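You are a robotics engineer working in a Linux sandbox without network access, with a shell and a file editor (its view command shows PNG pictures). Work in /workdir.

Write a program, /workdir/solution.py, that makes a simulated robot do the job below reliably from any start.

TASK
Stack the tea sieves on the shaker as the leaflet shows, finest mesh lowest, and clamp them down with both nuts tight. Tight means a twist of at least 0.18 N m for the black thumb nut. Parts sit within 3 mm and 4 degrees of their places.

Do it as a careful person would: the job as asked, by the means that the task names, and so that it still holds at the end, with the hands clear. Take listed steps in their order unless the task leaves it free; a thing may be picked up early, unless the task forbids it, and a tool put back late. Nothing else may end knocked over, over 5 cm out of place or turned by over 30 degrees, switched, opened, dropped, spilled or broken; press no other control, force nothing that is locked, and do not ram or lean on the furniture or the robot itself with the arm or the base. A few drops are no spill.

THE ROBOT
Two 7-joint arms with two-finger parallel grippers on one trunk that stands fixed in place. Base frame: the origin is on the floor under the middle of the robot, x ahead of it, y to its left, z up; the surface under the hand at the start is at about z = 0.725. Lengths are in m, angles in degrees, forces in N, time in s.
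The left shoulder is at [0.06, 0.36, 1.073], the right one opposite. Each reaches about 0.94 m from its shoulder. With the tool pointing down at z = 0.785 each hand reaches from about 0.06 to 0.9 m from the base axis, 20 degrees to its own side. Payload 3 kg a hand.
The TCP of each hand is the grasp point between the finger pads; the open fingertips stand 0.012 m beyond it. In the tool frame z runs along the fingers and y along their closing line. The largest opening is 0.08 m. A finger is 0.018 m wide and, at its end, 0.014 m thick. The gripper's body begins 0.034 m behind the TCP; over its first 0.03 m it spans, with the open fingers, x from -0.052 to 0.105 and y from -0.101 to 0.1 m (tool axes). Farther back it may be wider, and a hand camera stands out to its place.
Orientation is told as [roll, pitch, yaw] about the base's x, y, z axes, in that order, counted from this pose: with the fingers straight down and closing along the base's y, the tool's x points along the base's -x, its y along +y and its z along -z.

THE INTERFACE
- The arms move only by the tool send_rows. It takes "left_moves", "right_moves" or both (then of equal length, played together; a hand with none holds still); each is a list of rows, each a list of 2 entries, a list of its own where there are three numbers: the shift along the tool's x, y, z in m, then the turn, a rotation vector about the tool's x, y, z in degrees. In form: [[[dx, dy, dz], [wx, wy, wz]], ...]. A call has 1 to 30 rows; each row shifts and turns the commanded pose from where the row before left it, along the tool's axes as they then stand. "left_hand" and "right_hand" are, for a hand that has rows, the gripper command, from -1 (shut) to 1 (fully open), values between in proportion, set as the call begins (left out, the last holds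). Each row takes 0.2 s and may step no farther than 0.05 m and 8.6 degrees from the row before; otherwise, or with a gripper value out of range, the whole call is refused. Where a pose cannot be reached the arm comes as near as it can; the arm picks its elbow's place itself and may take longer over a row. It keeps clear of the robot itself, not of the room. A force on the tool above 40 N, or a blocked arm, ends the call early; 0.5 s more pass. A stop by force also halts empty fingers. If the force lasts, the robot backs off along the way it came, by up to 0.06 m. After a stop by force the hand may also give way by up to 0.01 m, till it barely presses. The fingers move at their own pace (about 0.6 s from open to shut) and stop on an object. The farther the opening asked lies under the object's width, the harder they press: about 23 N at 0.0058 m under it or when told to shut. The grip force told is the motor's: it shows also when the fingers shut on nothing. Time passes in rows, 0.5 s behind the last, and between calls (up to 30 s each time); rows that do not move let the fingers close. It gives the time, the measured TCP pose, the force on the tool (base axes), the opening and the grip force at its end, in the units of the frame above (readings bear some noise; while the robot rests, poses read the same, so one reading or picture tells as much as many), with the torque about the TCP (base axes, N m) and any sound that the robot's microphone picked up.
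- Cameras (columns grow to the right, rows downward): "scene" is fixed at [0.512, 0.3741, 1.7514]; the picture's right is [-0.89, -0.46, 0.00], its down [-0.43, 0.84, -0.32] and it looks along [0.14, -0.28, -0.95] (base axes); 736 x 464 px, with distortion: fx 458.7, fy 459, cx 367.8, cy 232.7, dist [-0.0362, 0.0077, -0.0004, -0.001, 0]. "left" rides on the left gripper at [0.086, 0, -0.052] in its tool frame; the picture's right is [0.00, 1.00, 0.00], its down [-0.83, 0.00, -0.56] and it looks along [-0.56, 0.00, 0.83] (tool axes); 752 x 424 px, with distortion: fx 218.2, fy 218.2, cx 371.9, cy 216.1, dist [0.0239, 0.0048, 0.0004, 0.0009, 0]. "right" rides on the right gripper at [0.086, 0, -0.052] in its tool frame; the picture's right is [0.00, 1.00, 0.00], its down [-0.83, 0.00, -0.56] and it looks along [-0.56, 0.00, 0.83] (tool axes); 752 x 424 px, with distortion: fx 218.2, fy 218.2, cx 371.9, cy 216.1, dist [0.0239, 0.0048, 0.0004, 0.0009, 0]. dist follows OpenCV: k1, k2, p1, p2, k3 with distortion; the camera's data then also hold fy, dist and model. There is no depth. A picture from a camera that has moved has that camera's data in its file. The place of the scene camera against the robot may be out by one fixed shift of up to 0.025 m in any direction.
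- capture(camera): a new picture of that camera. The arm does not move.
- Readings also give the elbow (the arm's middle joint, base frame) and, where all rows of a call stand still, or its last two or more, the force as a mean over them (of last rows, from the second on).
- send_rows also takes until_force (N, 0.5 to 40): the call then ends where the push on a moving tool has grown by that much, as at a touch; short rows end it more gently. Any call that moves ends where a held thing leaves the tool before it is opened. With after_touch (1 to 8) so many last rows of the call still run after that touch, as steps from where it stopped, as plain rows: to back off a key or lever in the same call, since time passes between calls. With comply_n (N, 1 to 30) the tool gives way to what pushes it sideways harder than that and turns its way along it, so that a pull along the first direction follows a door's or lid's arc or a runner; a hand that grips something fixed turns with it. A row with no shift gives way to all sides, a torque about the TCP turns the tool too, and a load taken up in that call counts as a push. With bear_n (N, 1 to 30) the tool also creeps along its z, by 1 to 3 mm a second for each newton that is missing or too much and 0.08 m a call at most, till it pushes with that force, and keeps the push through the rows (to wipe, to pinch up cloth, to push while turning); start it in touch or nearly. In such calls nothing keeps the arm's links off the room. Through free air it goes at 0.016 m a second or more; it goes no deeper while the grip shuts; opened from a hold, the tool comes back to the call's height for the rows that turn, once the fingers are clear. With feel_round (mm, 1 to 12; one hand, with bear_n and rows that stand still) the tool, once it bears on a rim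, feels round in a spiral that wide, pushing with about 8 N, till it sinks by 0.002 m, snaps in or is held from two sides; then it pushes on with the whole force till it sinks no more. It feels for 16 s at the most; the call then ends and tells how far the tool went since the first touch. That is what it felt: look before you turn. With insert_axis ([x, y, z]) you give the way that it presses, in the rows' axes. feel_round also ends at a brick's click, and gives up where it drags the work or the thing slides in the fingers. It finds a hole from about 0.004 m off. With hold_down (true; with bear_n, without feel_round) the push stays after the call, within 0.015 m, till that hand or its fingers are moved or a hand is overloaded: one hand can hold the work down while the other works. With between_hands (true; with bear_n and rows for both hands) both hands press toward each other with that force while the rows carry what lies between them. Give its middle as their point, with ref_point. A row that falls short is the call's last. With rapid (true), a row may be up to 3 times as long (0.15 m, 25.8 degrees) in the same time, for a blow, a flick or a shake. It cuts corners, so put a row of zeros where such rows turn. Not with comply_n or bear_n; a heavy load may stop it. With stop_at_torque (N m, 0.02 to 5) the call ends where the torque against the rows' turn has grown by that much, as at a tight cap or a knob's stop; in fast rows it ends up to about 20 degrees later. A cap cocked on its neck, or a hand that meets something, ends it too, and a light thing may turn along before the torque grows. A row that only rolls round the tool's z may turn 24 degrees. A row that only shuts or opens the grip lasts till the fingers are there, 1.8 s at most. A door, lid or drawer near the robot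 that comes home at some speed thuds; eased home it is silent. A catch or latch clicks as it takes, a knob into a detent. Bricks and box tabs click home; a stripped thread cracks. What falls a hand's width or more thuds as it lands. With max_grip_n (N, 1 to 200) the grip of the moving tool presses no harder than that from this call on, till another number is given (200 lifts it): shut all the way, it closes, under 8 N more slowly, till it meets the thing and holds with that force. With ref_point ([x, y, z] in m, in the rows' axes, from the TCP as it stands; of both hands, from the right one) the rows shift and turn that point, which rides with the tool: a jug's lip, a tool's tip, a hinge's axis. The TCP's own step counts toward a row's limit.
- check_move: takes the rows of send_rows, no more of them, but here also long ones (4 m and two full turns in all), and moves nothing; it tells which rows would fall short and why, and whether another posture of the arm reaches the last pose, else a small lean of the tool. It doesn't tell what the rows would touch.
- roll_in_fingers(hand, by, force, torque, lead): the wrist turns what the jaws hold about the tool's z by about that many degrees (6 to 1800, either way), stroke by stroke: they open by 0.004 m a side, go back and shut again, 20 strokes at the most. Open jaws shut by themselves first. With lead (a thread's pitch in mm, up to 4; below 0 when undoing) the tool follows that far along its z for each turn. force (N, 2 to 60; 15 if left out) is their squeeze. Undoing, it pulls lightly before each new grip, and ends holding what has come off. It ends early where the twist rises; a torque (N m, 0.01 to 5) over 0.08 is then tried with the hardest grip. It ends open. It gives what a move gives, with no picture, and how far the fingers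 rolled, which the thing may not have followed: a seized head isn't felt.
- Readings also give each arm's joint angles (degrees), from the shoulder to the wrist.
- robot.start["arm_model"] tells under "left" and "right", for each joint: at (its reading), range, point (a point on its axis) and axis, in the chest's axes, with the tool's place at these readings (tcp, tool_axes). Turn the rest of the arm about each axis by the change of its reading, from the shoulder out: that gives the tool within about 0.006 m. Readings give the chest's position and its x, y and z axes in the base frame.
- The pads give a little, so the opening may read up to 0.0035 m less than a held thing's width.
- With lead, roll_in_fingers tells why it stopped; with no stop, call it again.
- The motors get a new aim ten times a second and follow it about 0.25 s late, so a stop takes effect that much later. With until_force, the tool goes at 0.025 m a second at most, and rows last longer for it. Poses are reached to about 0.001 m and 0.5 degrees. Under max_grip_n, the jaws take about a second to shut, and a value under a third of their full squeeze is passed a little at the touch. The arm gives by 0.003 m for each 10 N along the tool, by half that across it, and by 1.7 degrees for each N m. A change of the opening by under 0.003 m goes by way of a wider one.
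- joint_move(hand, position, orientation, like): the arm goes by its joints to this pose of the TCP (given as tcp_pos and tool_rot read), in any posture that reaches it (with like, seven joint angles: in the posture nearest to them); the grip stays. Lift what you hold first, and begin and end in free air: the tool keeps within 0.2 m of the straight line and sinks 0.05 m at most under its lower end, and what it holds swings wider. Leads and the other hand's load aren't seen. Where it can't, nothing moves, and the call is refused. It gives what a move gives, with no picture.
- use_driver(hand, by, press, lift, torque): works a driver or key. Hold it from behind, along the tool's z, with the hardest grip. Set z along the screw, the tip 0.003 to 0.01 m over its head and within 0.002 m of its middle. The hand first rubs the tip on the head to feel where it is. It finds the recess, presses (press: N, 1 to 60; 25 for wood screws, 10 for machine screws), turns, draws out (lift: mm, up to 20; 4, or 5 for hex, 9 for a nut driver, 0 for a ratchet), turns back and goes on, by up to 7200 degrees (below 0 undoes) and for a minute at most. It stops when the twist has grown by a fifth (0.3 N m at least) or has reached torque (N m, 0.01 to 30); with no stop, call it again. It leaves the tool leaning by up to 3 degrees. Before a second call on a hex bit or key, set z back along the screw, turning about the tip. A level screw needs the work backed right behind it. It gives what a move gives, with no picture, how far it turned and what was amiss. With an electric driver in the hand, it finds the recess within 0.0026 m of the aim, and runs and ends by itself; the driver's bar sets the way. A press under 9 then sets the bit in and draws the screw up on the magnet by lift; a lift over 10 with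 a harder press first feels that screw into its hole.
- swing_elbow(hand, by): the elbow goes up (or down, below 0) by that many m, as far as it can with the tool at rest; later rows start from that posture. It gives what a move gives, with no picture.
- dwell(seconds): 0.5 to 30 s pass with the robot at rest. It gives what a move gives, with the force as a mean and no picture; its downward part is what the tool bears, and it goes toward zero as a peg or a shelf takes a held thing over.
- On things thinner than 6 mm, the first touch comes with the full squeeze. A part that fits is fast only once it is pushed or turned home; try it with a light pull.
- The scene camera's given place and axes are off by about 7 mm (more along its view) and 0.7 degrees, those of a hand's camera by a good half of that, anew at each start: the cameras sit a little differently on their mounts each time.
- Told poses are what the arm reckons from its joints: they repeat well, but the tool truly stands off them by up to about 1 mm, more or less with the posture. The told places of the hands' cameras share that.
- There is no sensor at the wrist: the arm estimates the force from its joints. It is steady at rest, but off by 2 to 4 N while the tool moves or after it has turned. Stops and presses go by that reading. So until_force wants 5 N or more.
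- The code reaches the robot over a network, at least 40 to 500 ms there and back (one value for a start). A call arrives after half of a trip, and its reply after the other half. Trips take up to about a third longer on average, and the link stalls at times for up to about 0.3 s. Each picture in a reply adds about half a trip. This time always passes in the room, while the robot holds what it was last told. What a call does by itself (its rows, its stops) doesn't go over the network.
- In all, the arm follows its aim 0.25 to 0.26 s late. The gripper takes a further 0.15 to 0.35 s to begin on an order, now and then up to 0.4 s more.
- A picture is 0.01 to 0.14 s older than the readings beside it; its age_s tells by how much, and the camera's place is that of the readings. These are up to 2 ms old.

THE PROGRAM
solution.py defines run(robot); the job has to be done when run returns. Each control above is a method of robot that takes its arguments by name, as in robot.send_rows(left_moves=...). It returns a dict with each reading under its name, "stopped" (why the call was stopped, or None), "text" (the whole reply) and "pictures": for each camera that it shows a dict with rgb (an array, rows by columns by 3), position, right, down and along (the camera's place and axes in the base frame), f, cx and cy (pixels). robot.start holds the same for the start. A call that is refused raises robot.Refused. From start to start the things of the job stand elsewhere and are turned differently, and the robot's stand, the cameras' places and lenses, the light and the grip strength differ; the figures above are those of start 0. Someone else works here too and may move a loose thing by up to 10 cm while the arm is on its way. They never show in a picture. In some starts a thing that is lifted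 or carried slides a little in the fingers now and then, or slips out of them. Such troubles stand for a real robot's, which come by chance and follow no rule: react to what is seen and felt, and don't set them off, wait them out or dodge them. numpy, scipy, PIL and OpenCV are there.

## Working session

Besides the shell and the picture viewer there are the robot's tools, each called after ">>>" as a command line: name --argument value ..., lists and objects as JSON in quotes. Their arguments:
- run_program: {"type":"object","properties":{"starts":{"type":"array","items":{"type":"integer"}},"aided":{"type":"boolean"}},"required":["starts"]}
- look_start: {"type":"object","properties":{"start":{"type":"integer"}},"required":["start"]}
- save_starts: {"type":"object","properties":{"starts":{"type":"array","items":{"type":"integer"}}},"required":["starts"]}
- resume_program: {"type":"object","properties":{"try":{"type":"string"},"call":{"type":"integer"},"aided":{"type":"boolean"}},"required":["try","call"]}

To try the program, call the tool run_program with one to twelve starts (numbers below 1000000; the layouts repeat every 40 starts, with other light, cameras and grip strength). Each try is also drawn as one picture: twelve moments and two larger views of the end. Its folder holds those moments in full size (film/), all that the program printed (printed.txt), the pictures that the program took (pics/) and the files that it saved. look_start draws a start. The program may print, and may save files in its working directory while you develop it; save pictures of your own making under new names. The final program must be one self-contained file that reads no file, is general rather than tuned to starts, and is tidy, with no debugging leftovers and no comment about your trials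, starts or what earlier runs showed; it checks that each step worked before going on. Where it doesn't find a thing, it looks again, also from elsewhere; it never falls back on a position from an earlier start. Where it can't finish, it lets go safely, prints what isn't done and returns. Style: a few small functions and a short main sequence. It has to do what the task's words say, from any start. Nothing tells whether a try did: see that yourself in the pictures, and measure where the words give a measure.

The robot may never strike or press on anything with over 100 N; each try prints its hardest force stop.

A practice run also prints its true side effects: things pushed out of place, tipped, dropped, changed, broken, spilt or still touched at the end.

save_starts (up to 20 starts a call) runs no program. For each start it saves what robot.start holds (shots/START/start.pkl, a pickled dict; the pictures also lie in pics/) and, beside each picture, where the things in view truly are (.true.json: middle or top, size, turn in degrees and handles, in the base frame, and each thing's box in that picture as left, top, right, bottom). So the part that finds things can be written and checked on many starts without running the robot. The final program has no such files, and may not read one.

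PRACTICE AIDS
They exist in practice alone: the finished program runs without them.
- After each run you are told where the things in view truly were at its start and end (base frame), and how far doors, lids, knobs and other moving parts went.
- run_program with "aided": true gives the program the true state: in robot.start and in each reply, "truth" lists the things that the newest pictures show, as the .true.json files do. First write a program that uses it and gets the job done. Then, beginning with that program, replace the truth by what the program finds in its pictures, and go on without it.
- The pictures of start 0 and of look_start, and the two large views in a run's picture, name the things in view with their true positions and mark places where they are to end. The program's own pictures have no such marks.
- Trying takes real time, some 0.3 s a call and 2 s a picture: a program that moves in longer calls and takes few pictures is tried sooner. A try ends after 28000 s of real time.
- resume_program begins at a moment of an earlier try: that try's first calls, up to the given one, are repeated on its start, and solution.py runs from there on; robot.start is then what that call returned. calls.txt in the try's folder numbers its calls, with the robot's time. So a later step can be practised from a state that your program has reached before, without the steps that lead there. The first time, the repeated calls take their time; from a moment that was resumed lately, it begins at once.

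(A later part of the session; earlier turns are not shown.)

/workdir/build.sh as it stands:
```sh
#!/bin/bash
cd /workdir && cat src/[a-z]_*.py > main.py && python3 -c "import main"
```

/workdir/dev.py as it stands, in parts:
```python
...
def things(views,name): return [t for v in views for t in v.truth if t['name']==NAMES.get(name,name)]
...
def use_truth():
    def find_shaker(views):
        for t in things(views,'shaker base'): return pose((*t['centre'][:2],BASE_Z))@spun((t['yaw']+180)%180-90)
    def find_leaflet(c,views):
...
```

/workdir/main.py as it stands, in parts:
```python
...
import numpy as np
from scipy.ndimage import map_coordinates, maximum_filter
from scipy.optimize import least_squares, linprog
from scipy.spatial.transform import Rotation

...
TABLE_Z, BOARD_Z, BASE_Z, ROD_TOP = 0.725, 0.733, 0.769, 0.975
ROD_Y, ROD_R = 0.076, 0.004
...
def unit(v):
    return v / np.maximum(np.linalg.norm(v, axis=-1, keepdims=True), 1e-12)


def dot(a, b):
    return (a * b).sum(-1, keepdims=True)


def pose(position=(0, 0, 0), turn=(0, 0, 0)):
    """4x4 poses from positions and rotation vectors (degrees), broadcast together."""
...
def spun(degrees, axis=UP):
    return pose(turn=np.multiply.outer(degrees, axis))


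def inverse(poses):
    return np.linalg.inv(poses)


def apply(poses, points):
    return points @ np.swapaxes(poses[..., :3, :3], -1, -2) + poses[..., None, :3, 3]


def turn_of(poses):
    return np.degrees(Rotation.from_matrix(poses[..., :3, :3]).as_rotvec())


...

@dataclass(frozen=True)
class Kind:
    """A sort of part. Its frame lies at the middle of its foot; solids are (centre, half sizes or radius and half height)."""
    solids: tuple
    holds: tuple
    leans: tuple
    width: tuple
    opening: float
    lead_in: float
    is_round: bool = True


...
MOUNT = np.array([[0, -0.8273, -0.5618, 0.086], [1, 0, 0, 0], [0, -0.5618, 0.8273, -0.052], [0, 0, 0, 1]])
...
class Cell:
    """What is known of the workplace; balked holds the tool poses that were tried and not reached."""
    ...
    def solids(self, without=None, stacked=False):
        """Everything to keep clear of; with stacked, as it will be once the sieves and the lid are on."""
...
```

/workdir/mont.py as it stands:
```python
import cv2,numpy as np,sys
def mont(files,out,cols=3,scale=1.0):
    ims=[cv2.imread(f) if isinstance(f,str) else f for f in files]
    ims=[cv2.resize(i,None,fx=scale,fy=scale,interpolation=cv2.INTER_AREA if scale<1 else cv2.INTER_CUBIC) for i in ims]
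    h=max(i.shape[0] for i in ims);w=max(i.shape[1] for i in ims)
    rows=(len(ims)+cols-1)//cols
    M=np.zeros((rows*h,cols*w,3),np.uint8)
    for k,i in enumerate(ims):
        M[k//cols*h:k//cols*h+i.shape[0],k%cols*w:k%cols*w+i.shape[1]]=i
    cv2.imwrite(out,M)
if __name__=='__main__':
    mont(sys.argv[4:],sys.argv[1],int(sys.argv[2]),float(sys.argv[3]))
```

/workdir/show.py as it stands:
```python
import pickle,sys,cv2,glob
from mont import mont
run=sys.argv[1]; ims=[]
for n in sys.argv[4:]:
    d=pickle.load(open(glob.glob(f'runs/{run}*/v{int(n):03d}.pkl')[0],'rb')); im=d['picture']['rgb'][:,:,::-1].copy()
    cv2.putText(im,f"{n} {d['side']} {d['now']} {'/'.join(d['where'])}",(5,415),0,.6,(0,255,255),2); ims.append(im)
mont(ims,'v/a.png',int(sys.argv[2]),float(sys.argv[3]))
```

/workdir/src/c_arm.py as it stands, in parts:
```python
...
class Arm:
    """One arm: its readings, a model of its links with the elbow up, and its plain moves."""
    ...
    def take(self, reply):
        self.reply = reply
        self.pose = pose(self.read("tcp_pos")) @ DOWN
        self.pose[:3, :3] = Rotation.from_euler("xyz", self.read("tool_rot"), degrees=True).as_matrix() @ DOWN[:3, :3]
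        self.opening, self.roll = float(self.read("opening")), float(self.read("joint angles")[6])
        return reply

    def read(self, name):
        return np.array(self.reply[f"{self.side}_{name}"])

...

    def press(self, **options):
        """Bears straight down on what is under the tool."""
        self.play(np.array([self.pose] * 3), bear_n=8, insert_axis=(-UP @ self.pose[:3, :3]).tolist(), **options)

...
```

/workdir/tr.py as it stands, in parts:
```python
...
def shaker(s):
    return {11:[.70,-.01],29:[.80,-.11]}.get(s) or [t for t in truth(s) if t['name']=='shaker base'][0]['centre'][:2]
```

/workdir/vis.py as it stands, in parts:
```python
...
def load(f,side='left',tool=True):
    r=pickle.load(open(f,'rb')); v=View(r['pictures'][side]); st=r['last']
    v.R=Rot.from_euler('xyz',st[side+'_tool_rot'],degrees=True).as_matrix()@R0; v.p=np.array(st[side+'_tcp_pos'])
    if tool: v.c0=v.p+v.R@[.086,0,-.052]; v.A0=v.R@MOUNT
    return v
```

View /workdir/v/a.png

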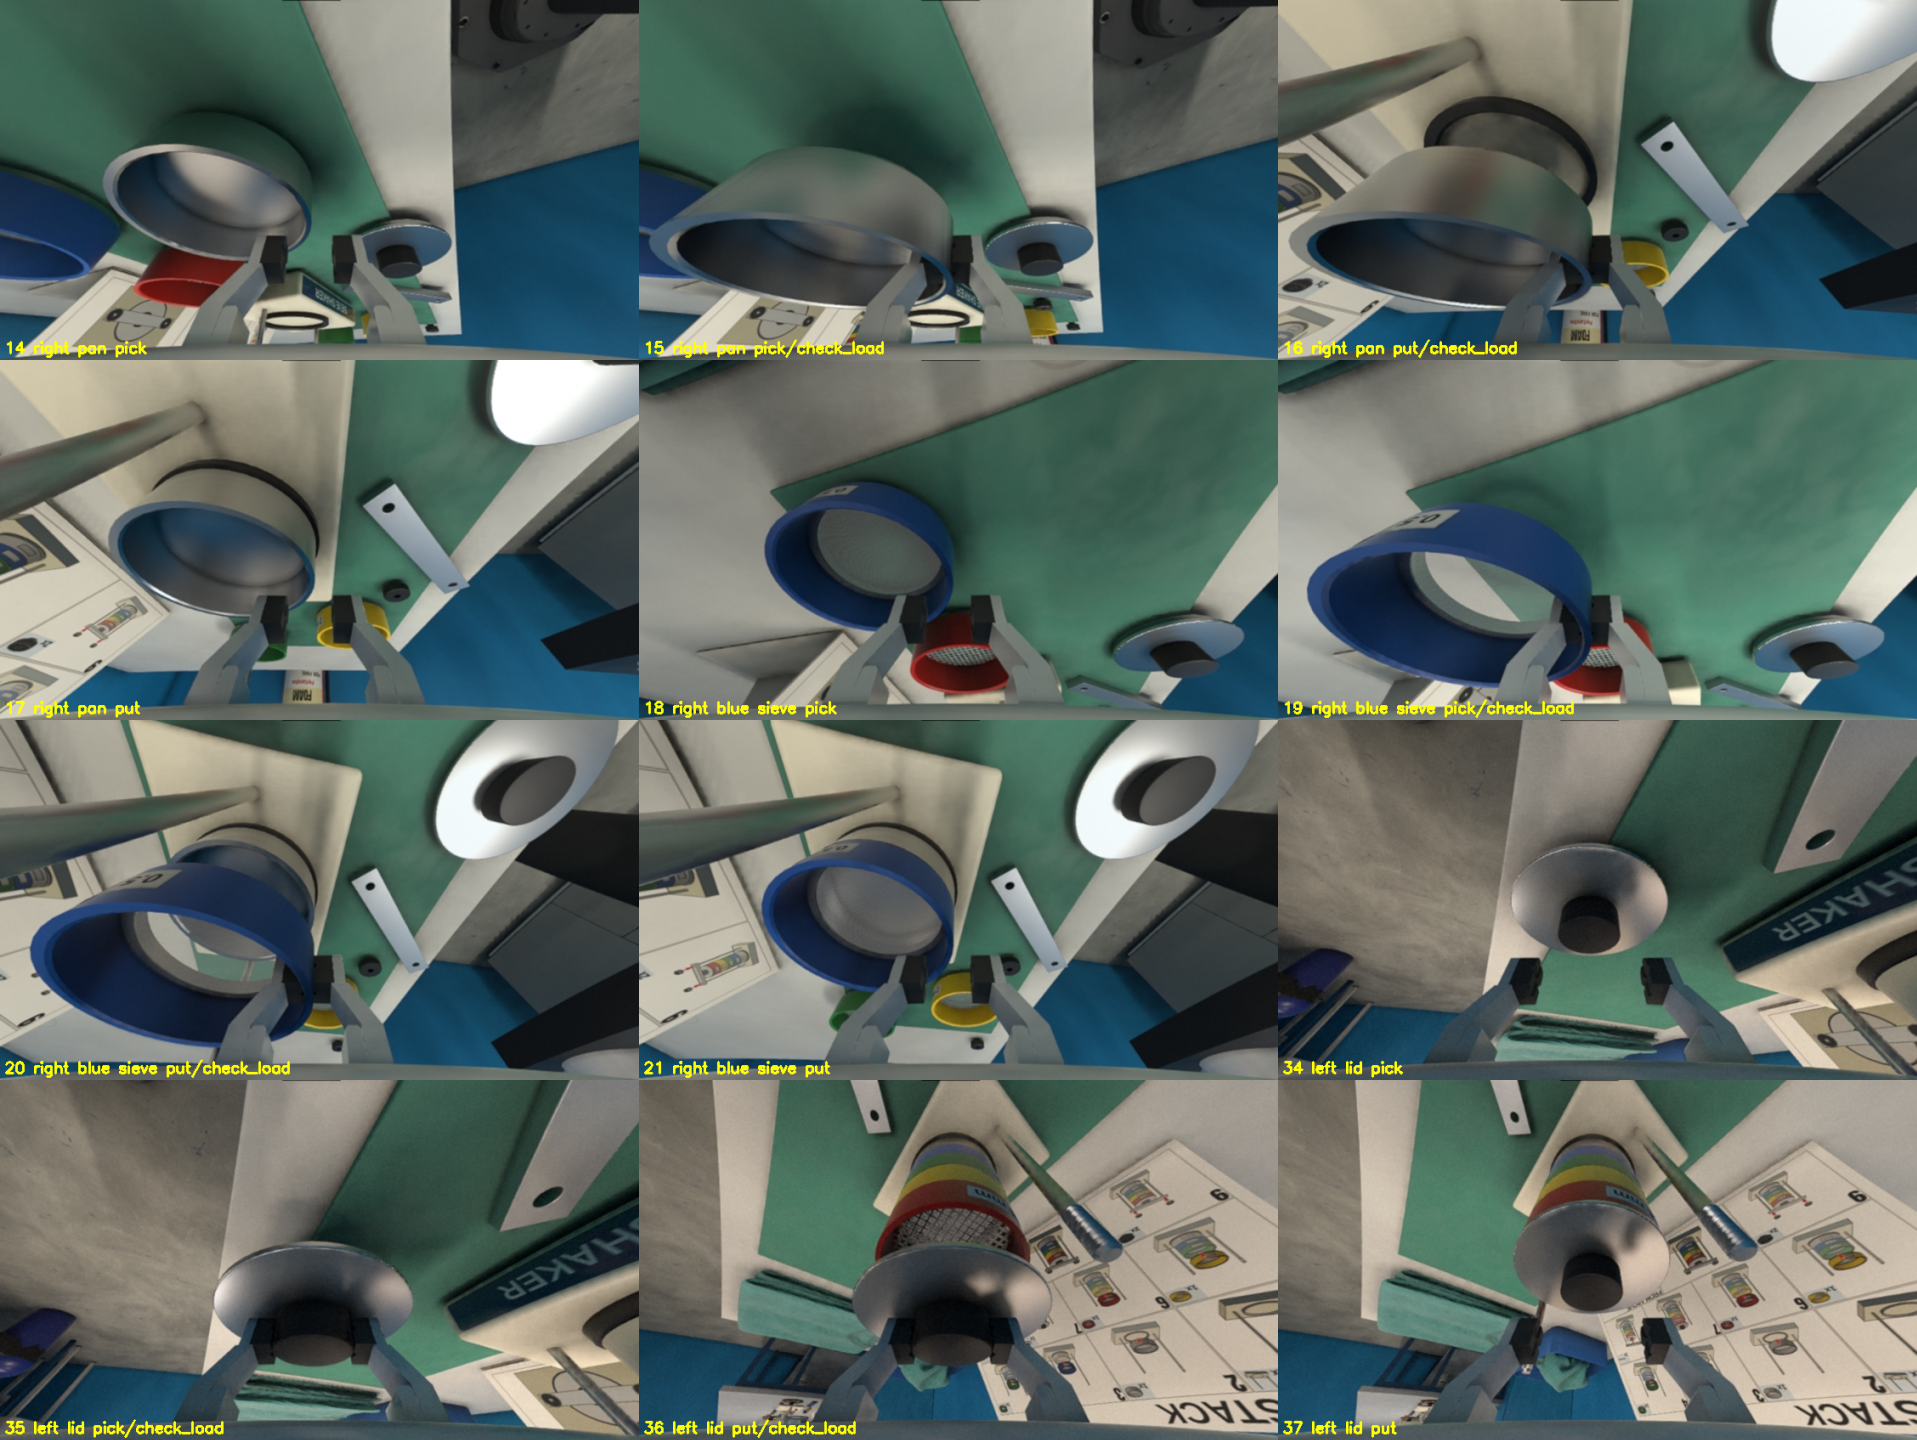

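```bash
cd /workdir; python3 - <<'EOF'
import pickle,glob,numpy as np
from main import *
np.set_printoptions(precision=4,suppress=True,linewidth=200)
for r in sorted(glob.glob('/workdir/runs/0[12][09]_*')):
  for s in (0,1):
    try: d=pickle.load(open(f'{r}/v00{s}.pkl','rb')); p=d['picture']
    except: continue
    C=np.eye(4); C[:3]=np.array([p['right'],p['down'],p['along'],p['position']]).T
    M=inverse(d['tool'])@C; print(r[-10:],M[:3,3],turn_of(inverse(MOUNT)@M).round(2))
EOF
python3 show.py 020_start0 3 0.85 38 39 40 41 42 43 44 45 46 49 51 52
```

```text
019_start1 [ 0.0876  0.0006 -0.0521] [0.1  0.06 0.1 ]
019_start1 [ 0.0858  0.0004 -0.0527] [0.2  0.03 0.06]
020_start0 [ 0.086   0.0007 -0.0518] [ 0.05 -0.07  0.  ]
020_start0 [ 0.086  -0.0004 -0.0526] [-0.03 -0.11  0.01]
20_start26 [ 0.0859 -0.0006 -0.0518] [-0.06 -0.22 -0.04]
20_start26 [ 0.0866  0.0003 -0.0523] [-0.01 -0.18  0.05]
20_start29 [ 0.0866 -0.0012 -0.0522] [ 0.11  0.06 -0.  ]
20_start29 [ 0.0862  0.     -0.0519] [ 0.08  0.04 -0.03]
020_start5 [ 0.087   0.0005 -0.0516] [-0.   -0.1  -0.04]
020_start5 [ 0.0863  0.     -0.0525] [-0.02 -0.12 -0.05]
```

View /workdir/v/a.png

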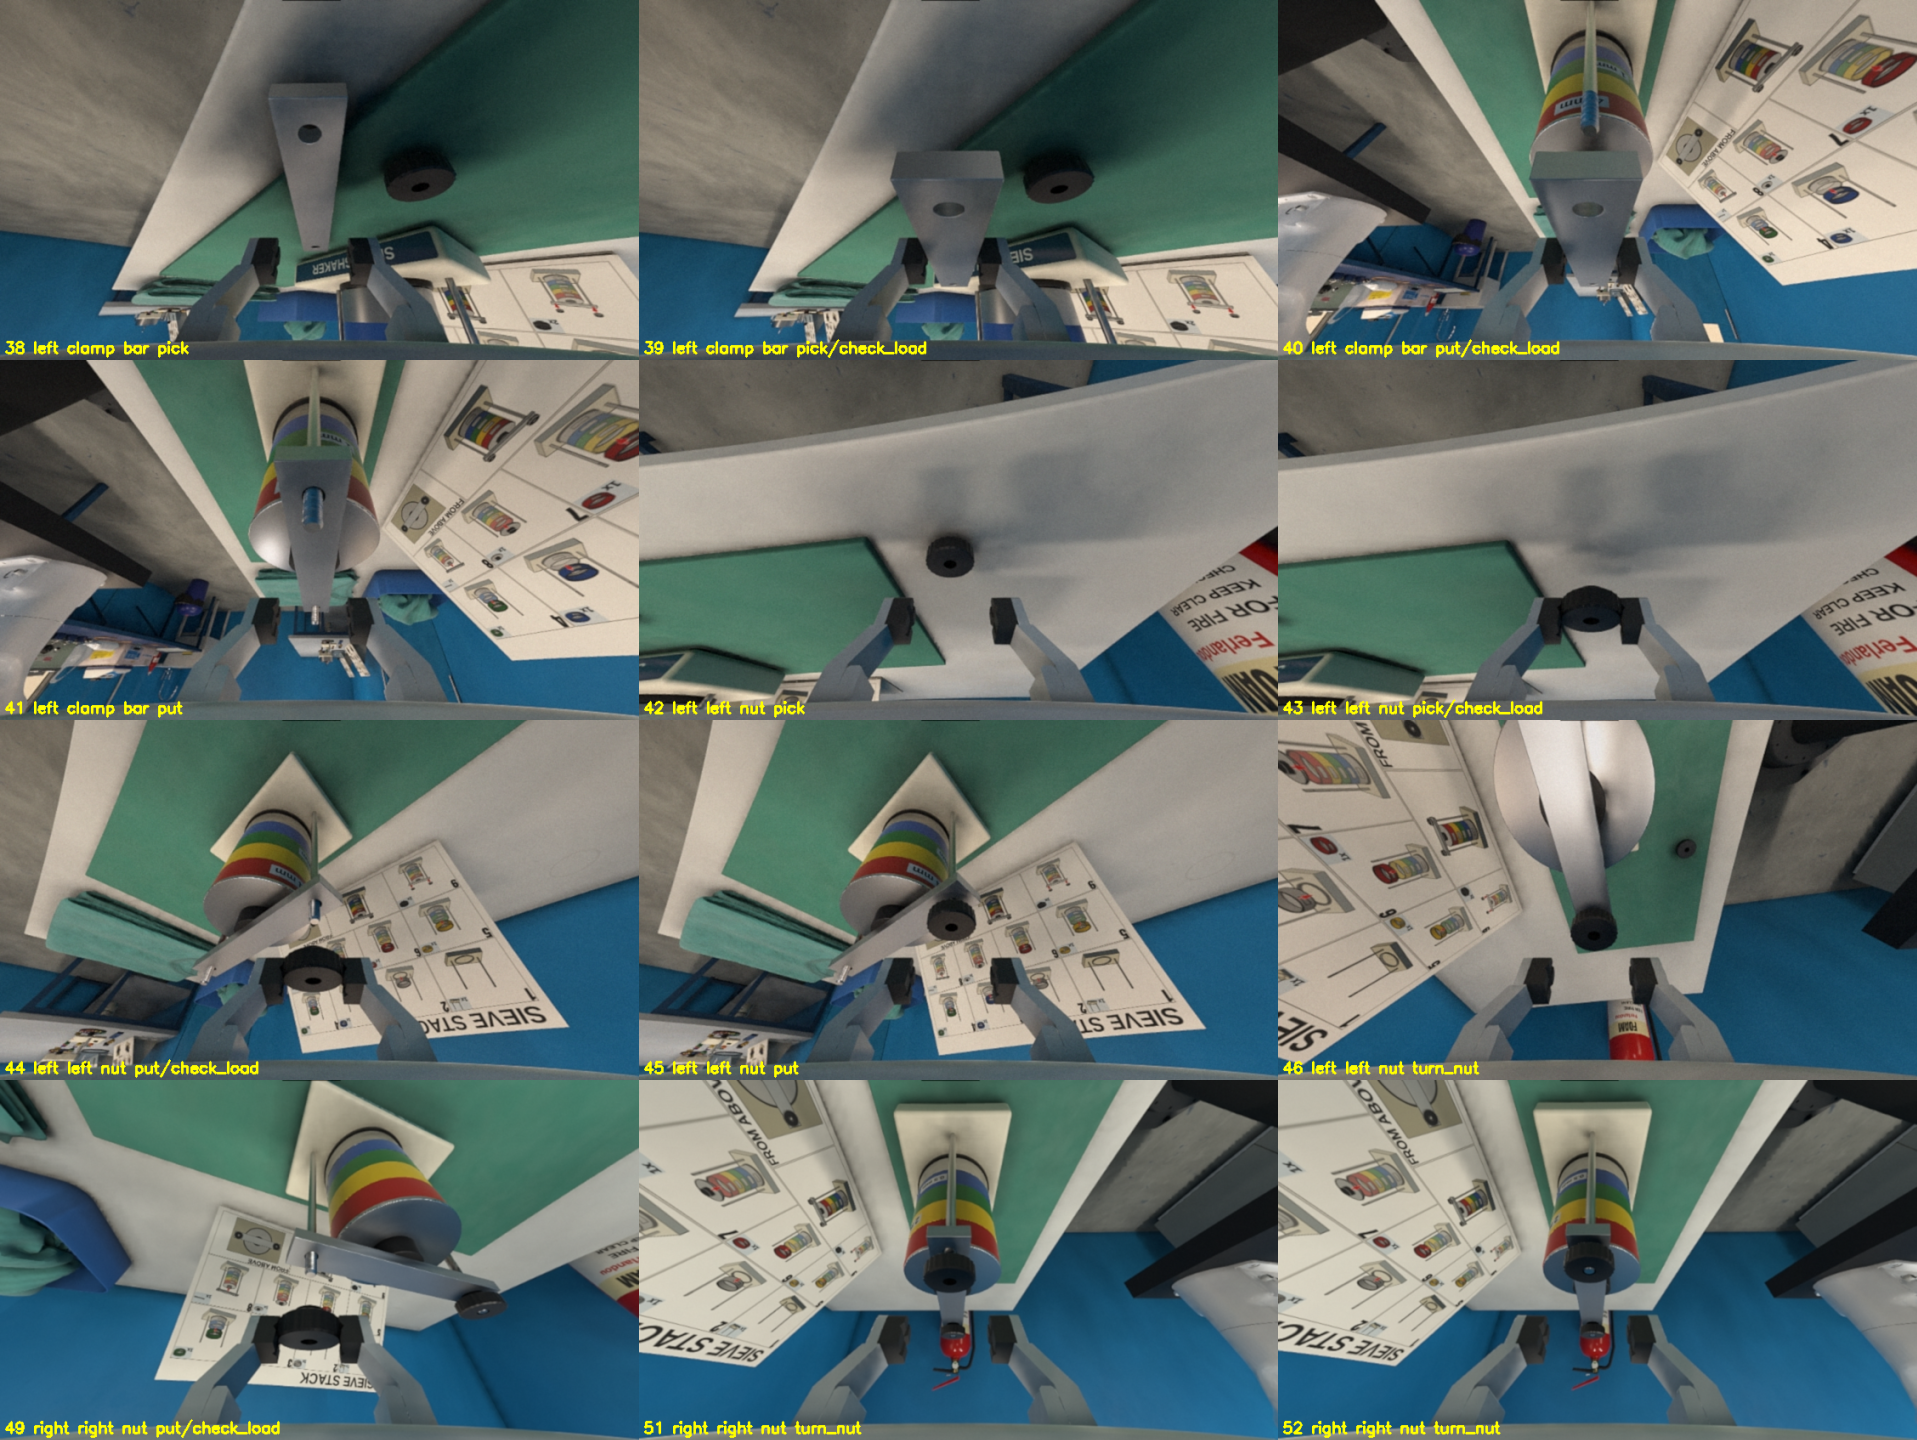

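```bash
cd /workdir; python3 - <<'EOF'
s=open('src/c_arm.py').read()
s=s.replace('''    def press(self''','''    def rest(self):
        self.take(self.robot.dwell(seconds=0.5))

    def press(self''')
open('src/c_arm.py','w').write(s)
s=open('src/a_geom.py').read()
s=s.replace('''from scipy.ndimage import map_coordinates, maximum_filter
from scipy.optimize import least_squares, linprog
''','''from scipy.ndimage import maximum_filter
from scipy.optimize import differential_evolution
''')
open('src/a_geom.py','w').write(s)
s=open('src/b_world.py').read()
s=s.replace('''@dataclass(frozen=True)
class Kind:''','''# The edges that a thing shows. Circles are (x, y, z, radius, side), walls (x, y, foot, top, radius), lines their two ends.
Shape = namedtuple("Shape", "circles walls lines", defaults=((), (), ()))
NEAR, ALL, FAR = 1, 0, -1


def rectangle(x, y, z):
    corners = [(x, y, z), (-x, y, z), (-x, -y, z), (x, -y, z)]
    return list(zip(corners, corners[1:] + corners[:1]))


SHAKER_SHAPE = Shape([(0, 0, 0.005, 0.056, FAR), (0, 0, 0, 0.056, NEAR), (0, 0, 0.005, 0.0494, NEAR), (0, 0, 0, 0.0494, FAR)]
                     + [(0, y, ROD_TOP - BASE_Z, ROD_R, ALL) for y in (ROD_Y, -ROD_Y)],
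                     [(0, y, 0.01, ROD_TOP - BASE_Z, ROD_R) for y in (ROD_Y, -ROD_Y)], rectangle(0.07, 0.10, 0))
LEAFLET_SHAPE = Shape(lines=[(a[::-1], b[::-1]) for a, b in rectangle(0.16, 0.21, -0.003)])
SIEVE_SHAPE = Shape([(0, 0, 0.038, 0.053, ALL), (0, 0, 0.038, 0.049, ALL), (0, 0, 0.008, 0.053, NEAR)], [(0, 0, 0.008, 0.038, 0.053)])
LID_SHAPE = Shape([(0, 0, 0.010, 0.053, FAR), (0, 0, 0.008, 0.053, NEAR), (0, 0, 0.029, 0.02, ALL), (0, 0, 0.011, 0.02, NEAR)],
                  [(0, 0, 0.011, 0.029, 0.02)])
BAR_SHAPE = Shape([(x, 0, 0.01, 0.005, ALL) for x in (ROD_Y, -ROD_Y)], (), rectangle(0.092, 0.014, 0.01) + rectangle(0.092, 0.014, 0)
                  + [(a, a[:2] + (0.01,)) for a, _ in rectangle(0.092, 0.014, 0)])
NUT_SHAPE = Shape([(0, 0, 0.016, 0.016, ALL), (0, 0, 0.004, 0.016, NEAR), (0, 0, 0.016, 0.004, ALL)], [(0, 0, 0.004, 0.016, 0.016)])


@dataclass(frozen=True)
class Kind:''')
s=s.replace("    solids: tuple\n","    shape: Shape\n    solids: tuple\n")
for k in ('SIEVE','LID','BAR','NUT'): s=s.replace(f"{k} = Kind(solids",f"{k} = Kind({k}_SHAPE, solids")
open('src/b_world.py','w').write(s)
EOF
cat > src/e_view.py <<'EOF'


# ---------------------------------------------------------------- pictures, and fitting shapes to their edges

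def sample(image, pixels):
    return cv2.remap(image, pixels.astype(np.float32), None, cv2.INTER_LINEAR)


def slopes_of(image, blur):
    """The change of each colour along the columns and along the rows."""
    image = cv2.GaussianBlur(image, (0, 0), blur)
    return [cv2.Sobel(image, cv2.CV_32F, dx, 1 - dx, ksize=1, scale=0.5) for dx in (1, 0)]


def hidden(solids, eye, points):
    """Which points a solid hides from the eye."""
    out = np.zeros(len(points), bool)
    for at, half in solids:
        local, size = inverse(at), half - 0.0007
        start = apply(local, eye[None])[0]
        way = apply(local, points) - start + 1e-9
        if len(half) == 3:
            middle, spread = -start / way, size / np.abs(way)
        else:
            square = (way[:, :2] ** 2).sum(1)
            nearest = -way[:, :2] @ start[:2] / square
            chord = np.sqrt(np.maximum(nearest ** 2 - (start[:2] @ start[:2] - size[0] ** 2) / square, 0))
            middle, spread = np.c_[nearest, -start[2] / way[:, 2]], np.c_[chord, size[1] / np.abs(way[:, 2])]
        out |= np.maximum((middle - spread).max(1), 0) < np.minimum((middle + spread).min(1), 1)
    return out


def outline(shape, eye, spacing):
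    """Points on a shape's edges as seen from the eye, and the edges' directions there."""
    points, ways, lines = [], [], list(shape.lines)
    for *centre, radius, side in shape.circles:
        turns = spun(np.linspace(0, 360, int(2 * np.pi * radius / spacing) + 10, endpoint=False))
        rim = centre + radius * turns[:, :3, 0]
        keep = side * dot(turns[:, :3, 0], eye - rim)[:, 0] >= 0
        points.append(rim[keep])
        ways.append(turns[keep, :3, 1])
    for x, y, foot, top, radius in shape.walls:
        off = eye[:2] - (x, y)
        for sign in (1, -1) * bool(np.hypot(*off) > radius):
            angle = np.arctan2(off[1], off[0]) + sign * np.arccos(radius / np.hypot(*off))
            lines.append([(x + radius * np.cos(angle), y + radius * np.sin(angle), z) for z in (foot, top)])
    for a, b in np.array(lines):
        count = int(np.linalg.norm(b - a) / spacing) + 1
        points.append(a + np.outer((np.arange(count) + 0.5) / count, b - a))
        ways.append(np.tile(unit(b - a), (count, 1)))
    return np.vstack(points), np.vstack(ways)


class View:
    """A picture from a hand's camera, taken at rest."""

    def __init__(self, arm):
        arm.rest()
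        self.arm, self.tool, self.opening = arm, arm.pose, arm.opening
        self.picture = arm.robot.capture(camera=arm.side)["pictures"][arm.side]
        self.told = np.eye(4)
        self.told[:3] = np.transpose([self.picture[key] for key in ("right", "down", "along", "position")])
        self.rgb = np.asarray(self.picture["rgb"], np.float32)
        self.image = np.sqrt(self.rgb / np.percentile(self.rgb, 90) + 0.05)
        self.slopes = slopes_of(self.image, 0.7)

    @property
    def camera(self):
        return self.told @ self.arm.camera_fix

    def pixels(self, points, camera):
        """Where the points show in the picture; the camera's pose is given in the points' frame."""
        seen, lens = apply(inverse(camera), points), self.picture
        x, y = np.moveaxis(np.clip(seen[..., :2] / np.maximum(seen[..., 2:], 1e-4), -3, 3), -1, 0)
        k1, k2, p1, p2, k3 = lens.get("dist", np.zeros(5))
        r2 = x * x + y * y
        gain = 1 + r2 * (k1 + r2 * (k2 + r2 * k3))
        return np.stack([lens["f"] * (x * gain + 2 * p1 * x * y + p2 * (r2 + 2 * x * x)) + lens["cx"] - 0.5,
                         lens.get("fy", lens["f"]) * (y * gain + 2 * p2 * x * y + p1 * (r2 + 2 * y * y)) + lens["cy"] - 0.5], -1)

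    def shows(self, points, solids=()):
        """Which points lie in the picture, clear of the hand and the solids."""
        pixels = self.pixels(points, self.camera)
        hand = [(self.tool @ pose((0, 0, -0.06)), np.array([0.022, 0.11, 0.027]))]
        for sign in (1, -1):
            finger = self.tool @ pose((0, sign * self.opening / 2, 0))
            hand += [(finger @ pose((0, sign * 0.0075, 0)), np.array([0.011, 0.0085, 0.014])),
                     (finger @ pose((0, sign * 0.018, -0.02), (sign * 25, 0, 0)), np.array([0.013, 0.011, 0.024]))]
        inside = ((pixels > 3) & (pixels < np.array(self.rgb.shape[1::-1]) - 4)).all(1)
        return inside & ~hidden([*hand, *solids], self.camera[:3, 3], points)

    def edges_across(self, pixels, normals, offsets):
        """The strength, up to 1, of the edges that cross each normal at these offsets."""
        spots = pixels[:, None] + offsets[:, None] * normals[:, None]
        along = normals[:, None, ::-1] * (1, -1)
        gx, gy = (sum(sample(slope, spots + k * along) for k in (-1.5, 0, 1.5)) / 3 for slope in self.slopes)
        nx, ny = normals.T[:, :, None, None]
        across, aslant = np.linalg.norm(gx * nx + gy * ny, axis=2), np.linalg.norm(gx * ny - gy * nx, axis=2)
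        peaks = (across == maximum_filter(across, (1, 7))) * np.maximum(across - 1.5 * aslant - 0.004, 0)
        return peaks / (peaks + 0.015)


def measure(views, shapes, solids, placing, params, spread):
    """For the visible edge points: how far each moves across its edge for each parameter's spread, and the edges round it."""
    rates, profiles = [], []
    for view in views:
        cameras = np.array([placing(view, p) for p in np.vstack([params, params + 0.01 * np.diag(spread)])])
        at = view.camera @ inverse(cameras[0])
        points, ways = [], []
        for offset, shape in shapes:
            eye = apply(inverse(offset), cameras[:1, :3, 3])[0]
            rim, way = outline(shape, eye, np.linalg.norm(eye) / 50)
            points.append(apply(offset, rim))
            ways.append(way @ offset[:3, :3].T)
        points, ways = np.vstack(points), np.vstack(ways)
        keep = view.shows(apply(at, points), solids(at))
        if keep.any():
            pixels = view.pixels(points[keep], cameras)
            normals = unit(view.pixels(points[keep] + 1e-4 * ways[keep], cameras[0]) - pixels[0])[:, ::-1] * (1, -1)
            rates.append(100 * ((pixels[1:] - pixels[0]) * normals).sum(-1).T)
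            profiles.append(view.edges_across(pixels[0], normals, OFFSETS))
    return (np.vstack(rates), np.vstack(profiles)) if rates else (np.zeros((0, len(spread))), np.zeros((0, len(OFFSETS))))


OFFSETS = np.arange(-40, 40.1, 1 / 3)


def widest_fit(rates, profiles, start, blur):
    """The step, in spreads, that brings the most edge points onto edges; found by evolution."""
    support = cv2.dilate(profiles, np.ones((1, 3)))
    support = np.minimum(cv2.GaussianBlur(support, (0, 1), 3 * blur) * 2.5 * blur, 1)
    rows = np.arange(len(rates))[:, None]

    def cost(steps):
        columns = np.clip(np.rint(3 * rates @ steps).astype(int) + len(OFFSETS) // 2, 0, len(OFFSETS) - 1)
        return 0.008 * ((steps.T + start) ** 2).sum(1) - support[rows, columns].mean(0)

    first = np.random.default_rng(0).normal(size=(150, len(start))) * np.linspace(0, 1.3, 150)[:, None]
    return differential_evolution(cost, [(-4, 4)] * len(start), "rand1bin", 45, init=np.clip(first, -4, 4), mutation=(0.3, 0.8),
                                  recombination=0.9, tol=0, seed=0, polish=False, updating="deferred", vectorized=True).x


def nearest_fit(rates, profiles, start):
    """The step, in spreads, that lays the edge points on the edges next to them, and the share that find one."""
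    step, near = np.zeros(len(start)), np.abs(OFFSETS) < 8
    for blur in np.geomspace(1.6, 0.6, 10):
        weights = profiles[:, near] * np.exp(-0.5 * ((OFFSETS[near] - (rates @ step)[:, None]) / blur) ** 2)
        found = weights.sum(1)
        pull = (rates.T * np.minimum(found, 1)) * min(1, 60 / len(rates)) / 0.5 ** 2
        step = np.linalg.solve(pull @ rates + np.eye(len(step)), pull @ (weights @ OFFSETS[near] / (found + 1e-9)) - start)
    close = np.exp(-0.5 * (OFFSETS[near] - (rates @ step)[:, None]) ** 2)
    return step, (profiles[:, near] * close).max(1).sum() / (len(rates) + 5)


def fit(views, shapes, solids, placing, spread):
    """Parameters, each about as large as its spread, that lay the shapes on the pictures' edges; and how well they do.

    placing(view, parameters) is the camera's pose in the shapes' frame; solids(pose of that frame) may hide edges.
    """
    spread, scaled, support = np.array(spread, float), np.zeros(len(spread)), 0
    for blur in (2.0, 1.2, None, None):
        rates, profiles = measure(views, shapes, solids, placing, scaled * spread, spread)
        if len(rates) < 12:
            return scaled * spread, 0
        step, support = (widest_fit(rates, profiles, scaled, blur), 0) if blur else nearest_fit(rates, profiles, scaled)
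        scaled += step
    return scaled * spread, support
EOF
cat > src/f_see.py <<'EOF'


# ---------------------------------------------------------------- finding things

def nudged(at, params):
    """The pose shifted and turned about its own origin, along the base's axes."""
    return pose(at[:3, 3] + params[:3], params[3:6]) @ pose(-at[:3, 3]) @ at


def slid(at, params):
    return nudged(at, (params[0], params[1], 0, 0, 0, params[2]))


def calibrate(cell, views):
    """Finds how both cameras sit on their mounts, and the shaker's exact place, from pictures of the bare shaker."""
    def fix(arm, params):
        first = 3 + 6 * cell.arms.index(arm)
        return arm.camera_fix @ pose(params[first:first + 3], params[first + 3:first + 6])

    for arm in cell.arms:
        pass
EOF
cat > data.py <<'EOF'
import pickle,glob,cv2,numpy as np,main,time
from main import *
from mont import mont
np.set_printoptions(precision=2,suppress=True,linewidth=200)
import dev
class FakeRobot:
    def __init__(s): s.start=pickle.load(open('/workdir/shots/0/start.pkl','rb'))
    def capture(s,camera): return {'pictures':{camera:s.pic}}
class Run:
    def __init__(s,name):
        s.dir=glob.glob(f'/workdir/runs/{name}*')[0]; s.robot=FakeRobot(); s.cell=Cell(s.robot,[Arm(s.robot,'left'),Arm(s.robot,'right')])
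        s.D=[pickle.load(open(f,'rb')) for f in sorted(glob.glob(s.dir+'/v*.pkl'))]; s.cache={}; s.name=name
        for a in s.cell.arms: a.rest=lambda:None
    def view(s,i):
        if i not in s.cache:
            d=s.D[i]; a=s.cell.arms[d['side']=='right']; s.robot.pic=d['picture']; a.opening=d['opening']
            v=View(a); v.tool=v.told@inverse(MOUNT); v.truth=d['truth']; v.d=d; v.no=i; s.cache[i]=v
        return s.cache[i]
    def state(s,i):
        d=s.D[i]; c=s.cell; c.shaker=d['shaker']; c.leaflet=d['leaflet']
        for p in c.parts: p.pose,p.seated=d['parts'][p.name]
        a=c.arms[d['side']=='right']; a.load=s.part(d['load']); a.in_hand=d['in_hand']
    def part(s,name): return next((p for p in s.cell.parts if p.name==name),None)
    def survey(s): return [s.view(i) for i,d in enumerate(s.D) if d['where'][0]=='survey']
    def truth(s,name,views=None): return dev.things(views or s.survey(),name)
    def true_shaker(s,views=None):
        t=s.truth('shaker base',views)[0]; return pose((*t['centre'][:2],BASE_Z))@spun((t['yaw']+180)%180-90)
def overlay(v,items,solids=(),k=3,pad=20,size=None,text=''):
    """items: (pose, shape)"""
    Q=[]
    for at,shape in items:
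        eye=apply(inverse(at),v.camera[None,:3,3])[0]; P=apply(at,outline(shape,eye,np.linalg.norm(eye)/50)[0]); Q.append(v.pixels(P[v.shows(P,solids)],v.camera))
    al=np.vstack(Q); box=np.r_[al.min(0)-pad,al.max(0)+pad] if len(al) else np.array([0,0,752,424])
    x0,y0,x1,y1=np.clip(np.round(box),0,[750,422,752,424]).astype(int)
    if size: k=min(size[0]/(x1-x0),size[1]/(y1-y0))
    im=(255*(v.rgb[y0:y1,x0:x1,::-1]/255)**.7).astype(np.uint8); im=cv2.resize(im,None,fx=k,fy=k,interpolation=cv2.INTER_CUBIC)
    for j,q in enumerate(Q):
        for x,y in q: cv2.circle(im,(int(round((x-x0+.5)*k-.5)),int(round((y-y0+.5)*k-.5))),1,[(255,0,255),(0,255,255),(255,255,0),(0,0,255)][j%4],-1)
    cv2.putText(im,text,(3,14),0,.5,(0,0,0),3); cv2.putText(im,text,(3,14),0,.5,(255,255,255),1)
    return im
RUNS=['019_start1','020_start0','020_start5','020_start26','020_start29']
EOF
cat > t2.py <<'EOF'
from data import *
for name in RUNS:
    R=Run(name); c=R.cell; S=R.true_shaker(); ims=[]
    for arm in c.arms:
        V=[v for v in R.survey() if v.arm is arm]; t=time.time()
        def placing(v,p): return inverse(slid(S,p[6:]))@v.camera@pose(p[:3],p[3:6])
        p,sup=fit(V,[(np.eye(4),SHAKER_SHAPE)],lambda at:[],placing,[.006,.006,.009,.5,.5,.5,.005,.005,1.5])
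        arm.camera_fix=pose(p[:3],p[3:6])
        print(name,arm.side,len(V),p[:3]*1e3,p[3:6],p[6:8]*1e3,p[8].round(2),'sup %.2f'%sup,'%.1fs'%(time.time()-t))
        ims+=[overlay(v,[(slid(S,p[6:]),SHAKER_SHAPE)],size=(480,400)) for v in V[:4]]
    mont(ims,f'v/{name}.png',4)
EOF
./build.sh; python3 t2.py
```

```text
Traceback (most recent call last):
  File "/workdir/t2.py", line 7, in <module>
    p,sup=fit(V,[(np.eye(4),SHAKER_SHAPE)],lambda at:[],placing,[.006,.006,.009,.5,.5,.5,.005,.005,1.5])
          ~~~^^^^^^^^^^^^^^^^^^^^^^^^^^^^^^^^^^^^^^^^^^^^^^^^^^^^^^^^^^^^^^^^^^^^^^^^^^^^^^^^^^^^^^^^^^^
  File "/workdir/main.py", line 676, in fit
    step, support = (widest_fit(rates, profiles, scaled, blur), 0) if blur else nearest_fit(rates, profiles, scaled)
                     ~~~~~~~~~~^^^^^^^^^^^^^^^^^^^^^^^^^^^^^^^
  File "/workdir/main.py", line 650, in widest_fit
    return differential_evolution(cost, [(-4, 4)] * len(start), "rand1bin", 45, init=np.clip(first, -4, 4), mutation=(0.3, 0.8),
           ~~~~~~~~~~~~~~~~~~~~~~^^^^^^^^^^^^^^^^^^^^^^^^^^^^^^^^^^^^^^^^^^^^^^^^^^^^^^^^^^^^^^^^^^^^^^^^^^^^^^^^^^^^^^^^^^^^^^^
ValueError: Please select a valid mutation strategy
```

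```bash
cd /workdir; python3 - <<'EOF'
s=open('src/e_view.py').read()
i=s.index("    def cost(steps):"); j=s.index("def nearest_fit")
s=s[:i]+'''    def merit(steps):
        columns = np.clip(np.rint(3 * rates @ steps.T).astype(int) + len(OFFSETS) // 2, 0, len(OFFSETS) - 1)
        return support[rows, columns].mean(0) - 0.008 * ((steps + start) ** 2).sum(1)

    random = np.random.default_rng(0)
    steps = random.normal(size=(200, len(start))) * np.linspace(0, 1.3, 200)[:, None]
    merits = merit(steps)
    for _ in range(45):
        lead, a, b = steps[random.choice(np.argsort(merits)[-50:], 200)], random.permutation(steps), random.permutation(steps)
        trials = lead + random.uniform(0.1, 0.8, (200, 1)) * (a - b)
        gains = np.maximum(merit(trials) - merits, 0)
        steps, merits = np.where(gains[:, None] > 0, trials, steps), merits + gains
    return steps[merits.argmax()]


'''+s[j:]
open('src/e_view.py','w').write(s)
s=open('src/a_geom.py').read()
s=s.replace("from scipy.optimize import differential_evolution\n","")
open('src/a_geom.py','w').write(s)
EOF
./build.sh; python3 t2.py
```

```text
019_start1 left 5 [-0.2965 -0.5422  6.7527] [-0.0624  0.2241 -0.4602] [-1.5322  1.1321] 0.17 sup 0.69 0.4s
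019_start1 right 5 [  0.1786  -1.3533 -10.6079] [-0.2554 -0.0121  0.0818] [-0.1541  1.2942] -0.34 sup 0.66 0.4s
020_start0 left 5 [ 0.9084  2.0306 -5.7221] [0.1667 0.0745 0.1241] [0.1116 0.9005] 0.05 sup 0.67 0.4s
020_start0 right 5 [ 4.3844  2.6896 -1.2953] [-0.3703 -0.3236  0.3014] [ 0.748  -0.9203] -0.05 sup 0.65 0.4s
020_start5 left 5 [-3.0518  1.7148  0.8786] [-0.1137  0.168   0.2891] [-0.947   0.7118] 0.11 sup 0.68 0.4s
020_start5 right 5 [ -2.6421  -0.9415 -10.4441] [-0.2616  0.1005  0.3616] [0.0371 0.0302] -0.03 sup 0.66 0.4s
020_start26 left 5 [2.6639 2.2434 1.1657] [-0.0257  0.1674  0.0424] [-0.2193 -0.8078] -0.05 sup 0.66 0.5s
020_start26 right 5 [ 1.9981 -0.3398 -2.935 ] [-0.3948 -0.0888 -0.3316] [-0.8471  0.1317] -0.02 sup 0.68 0.5s
020_start29 left 6 [-0.6846  0.7816  0.9798] [-0.3268  0.1463 -0.1483] [-1.3943 -0.5629] 0.33 sup 0.65 0.5s
020_start29 right 6 [ -3.1203   1.1901 -11.9327] [-0.0284  0.2629  0.2402] [-0.9023  0.424 ] -0.21 sup 0.66 0.5s
```

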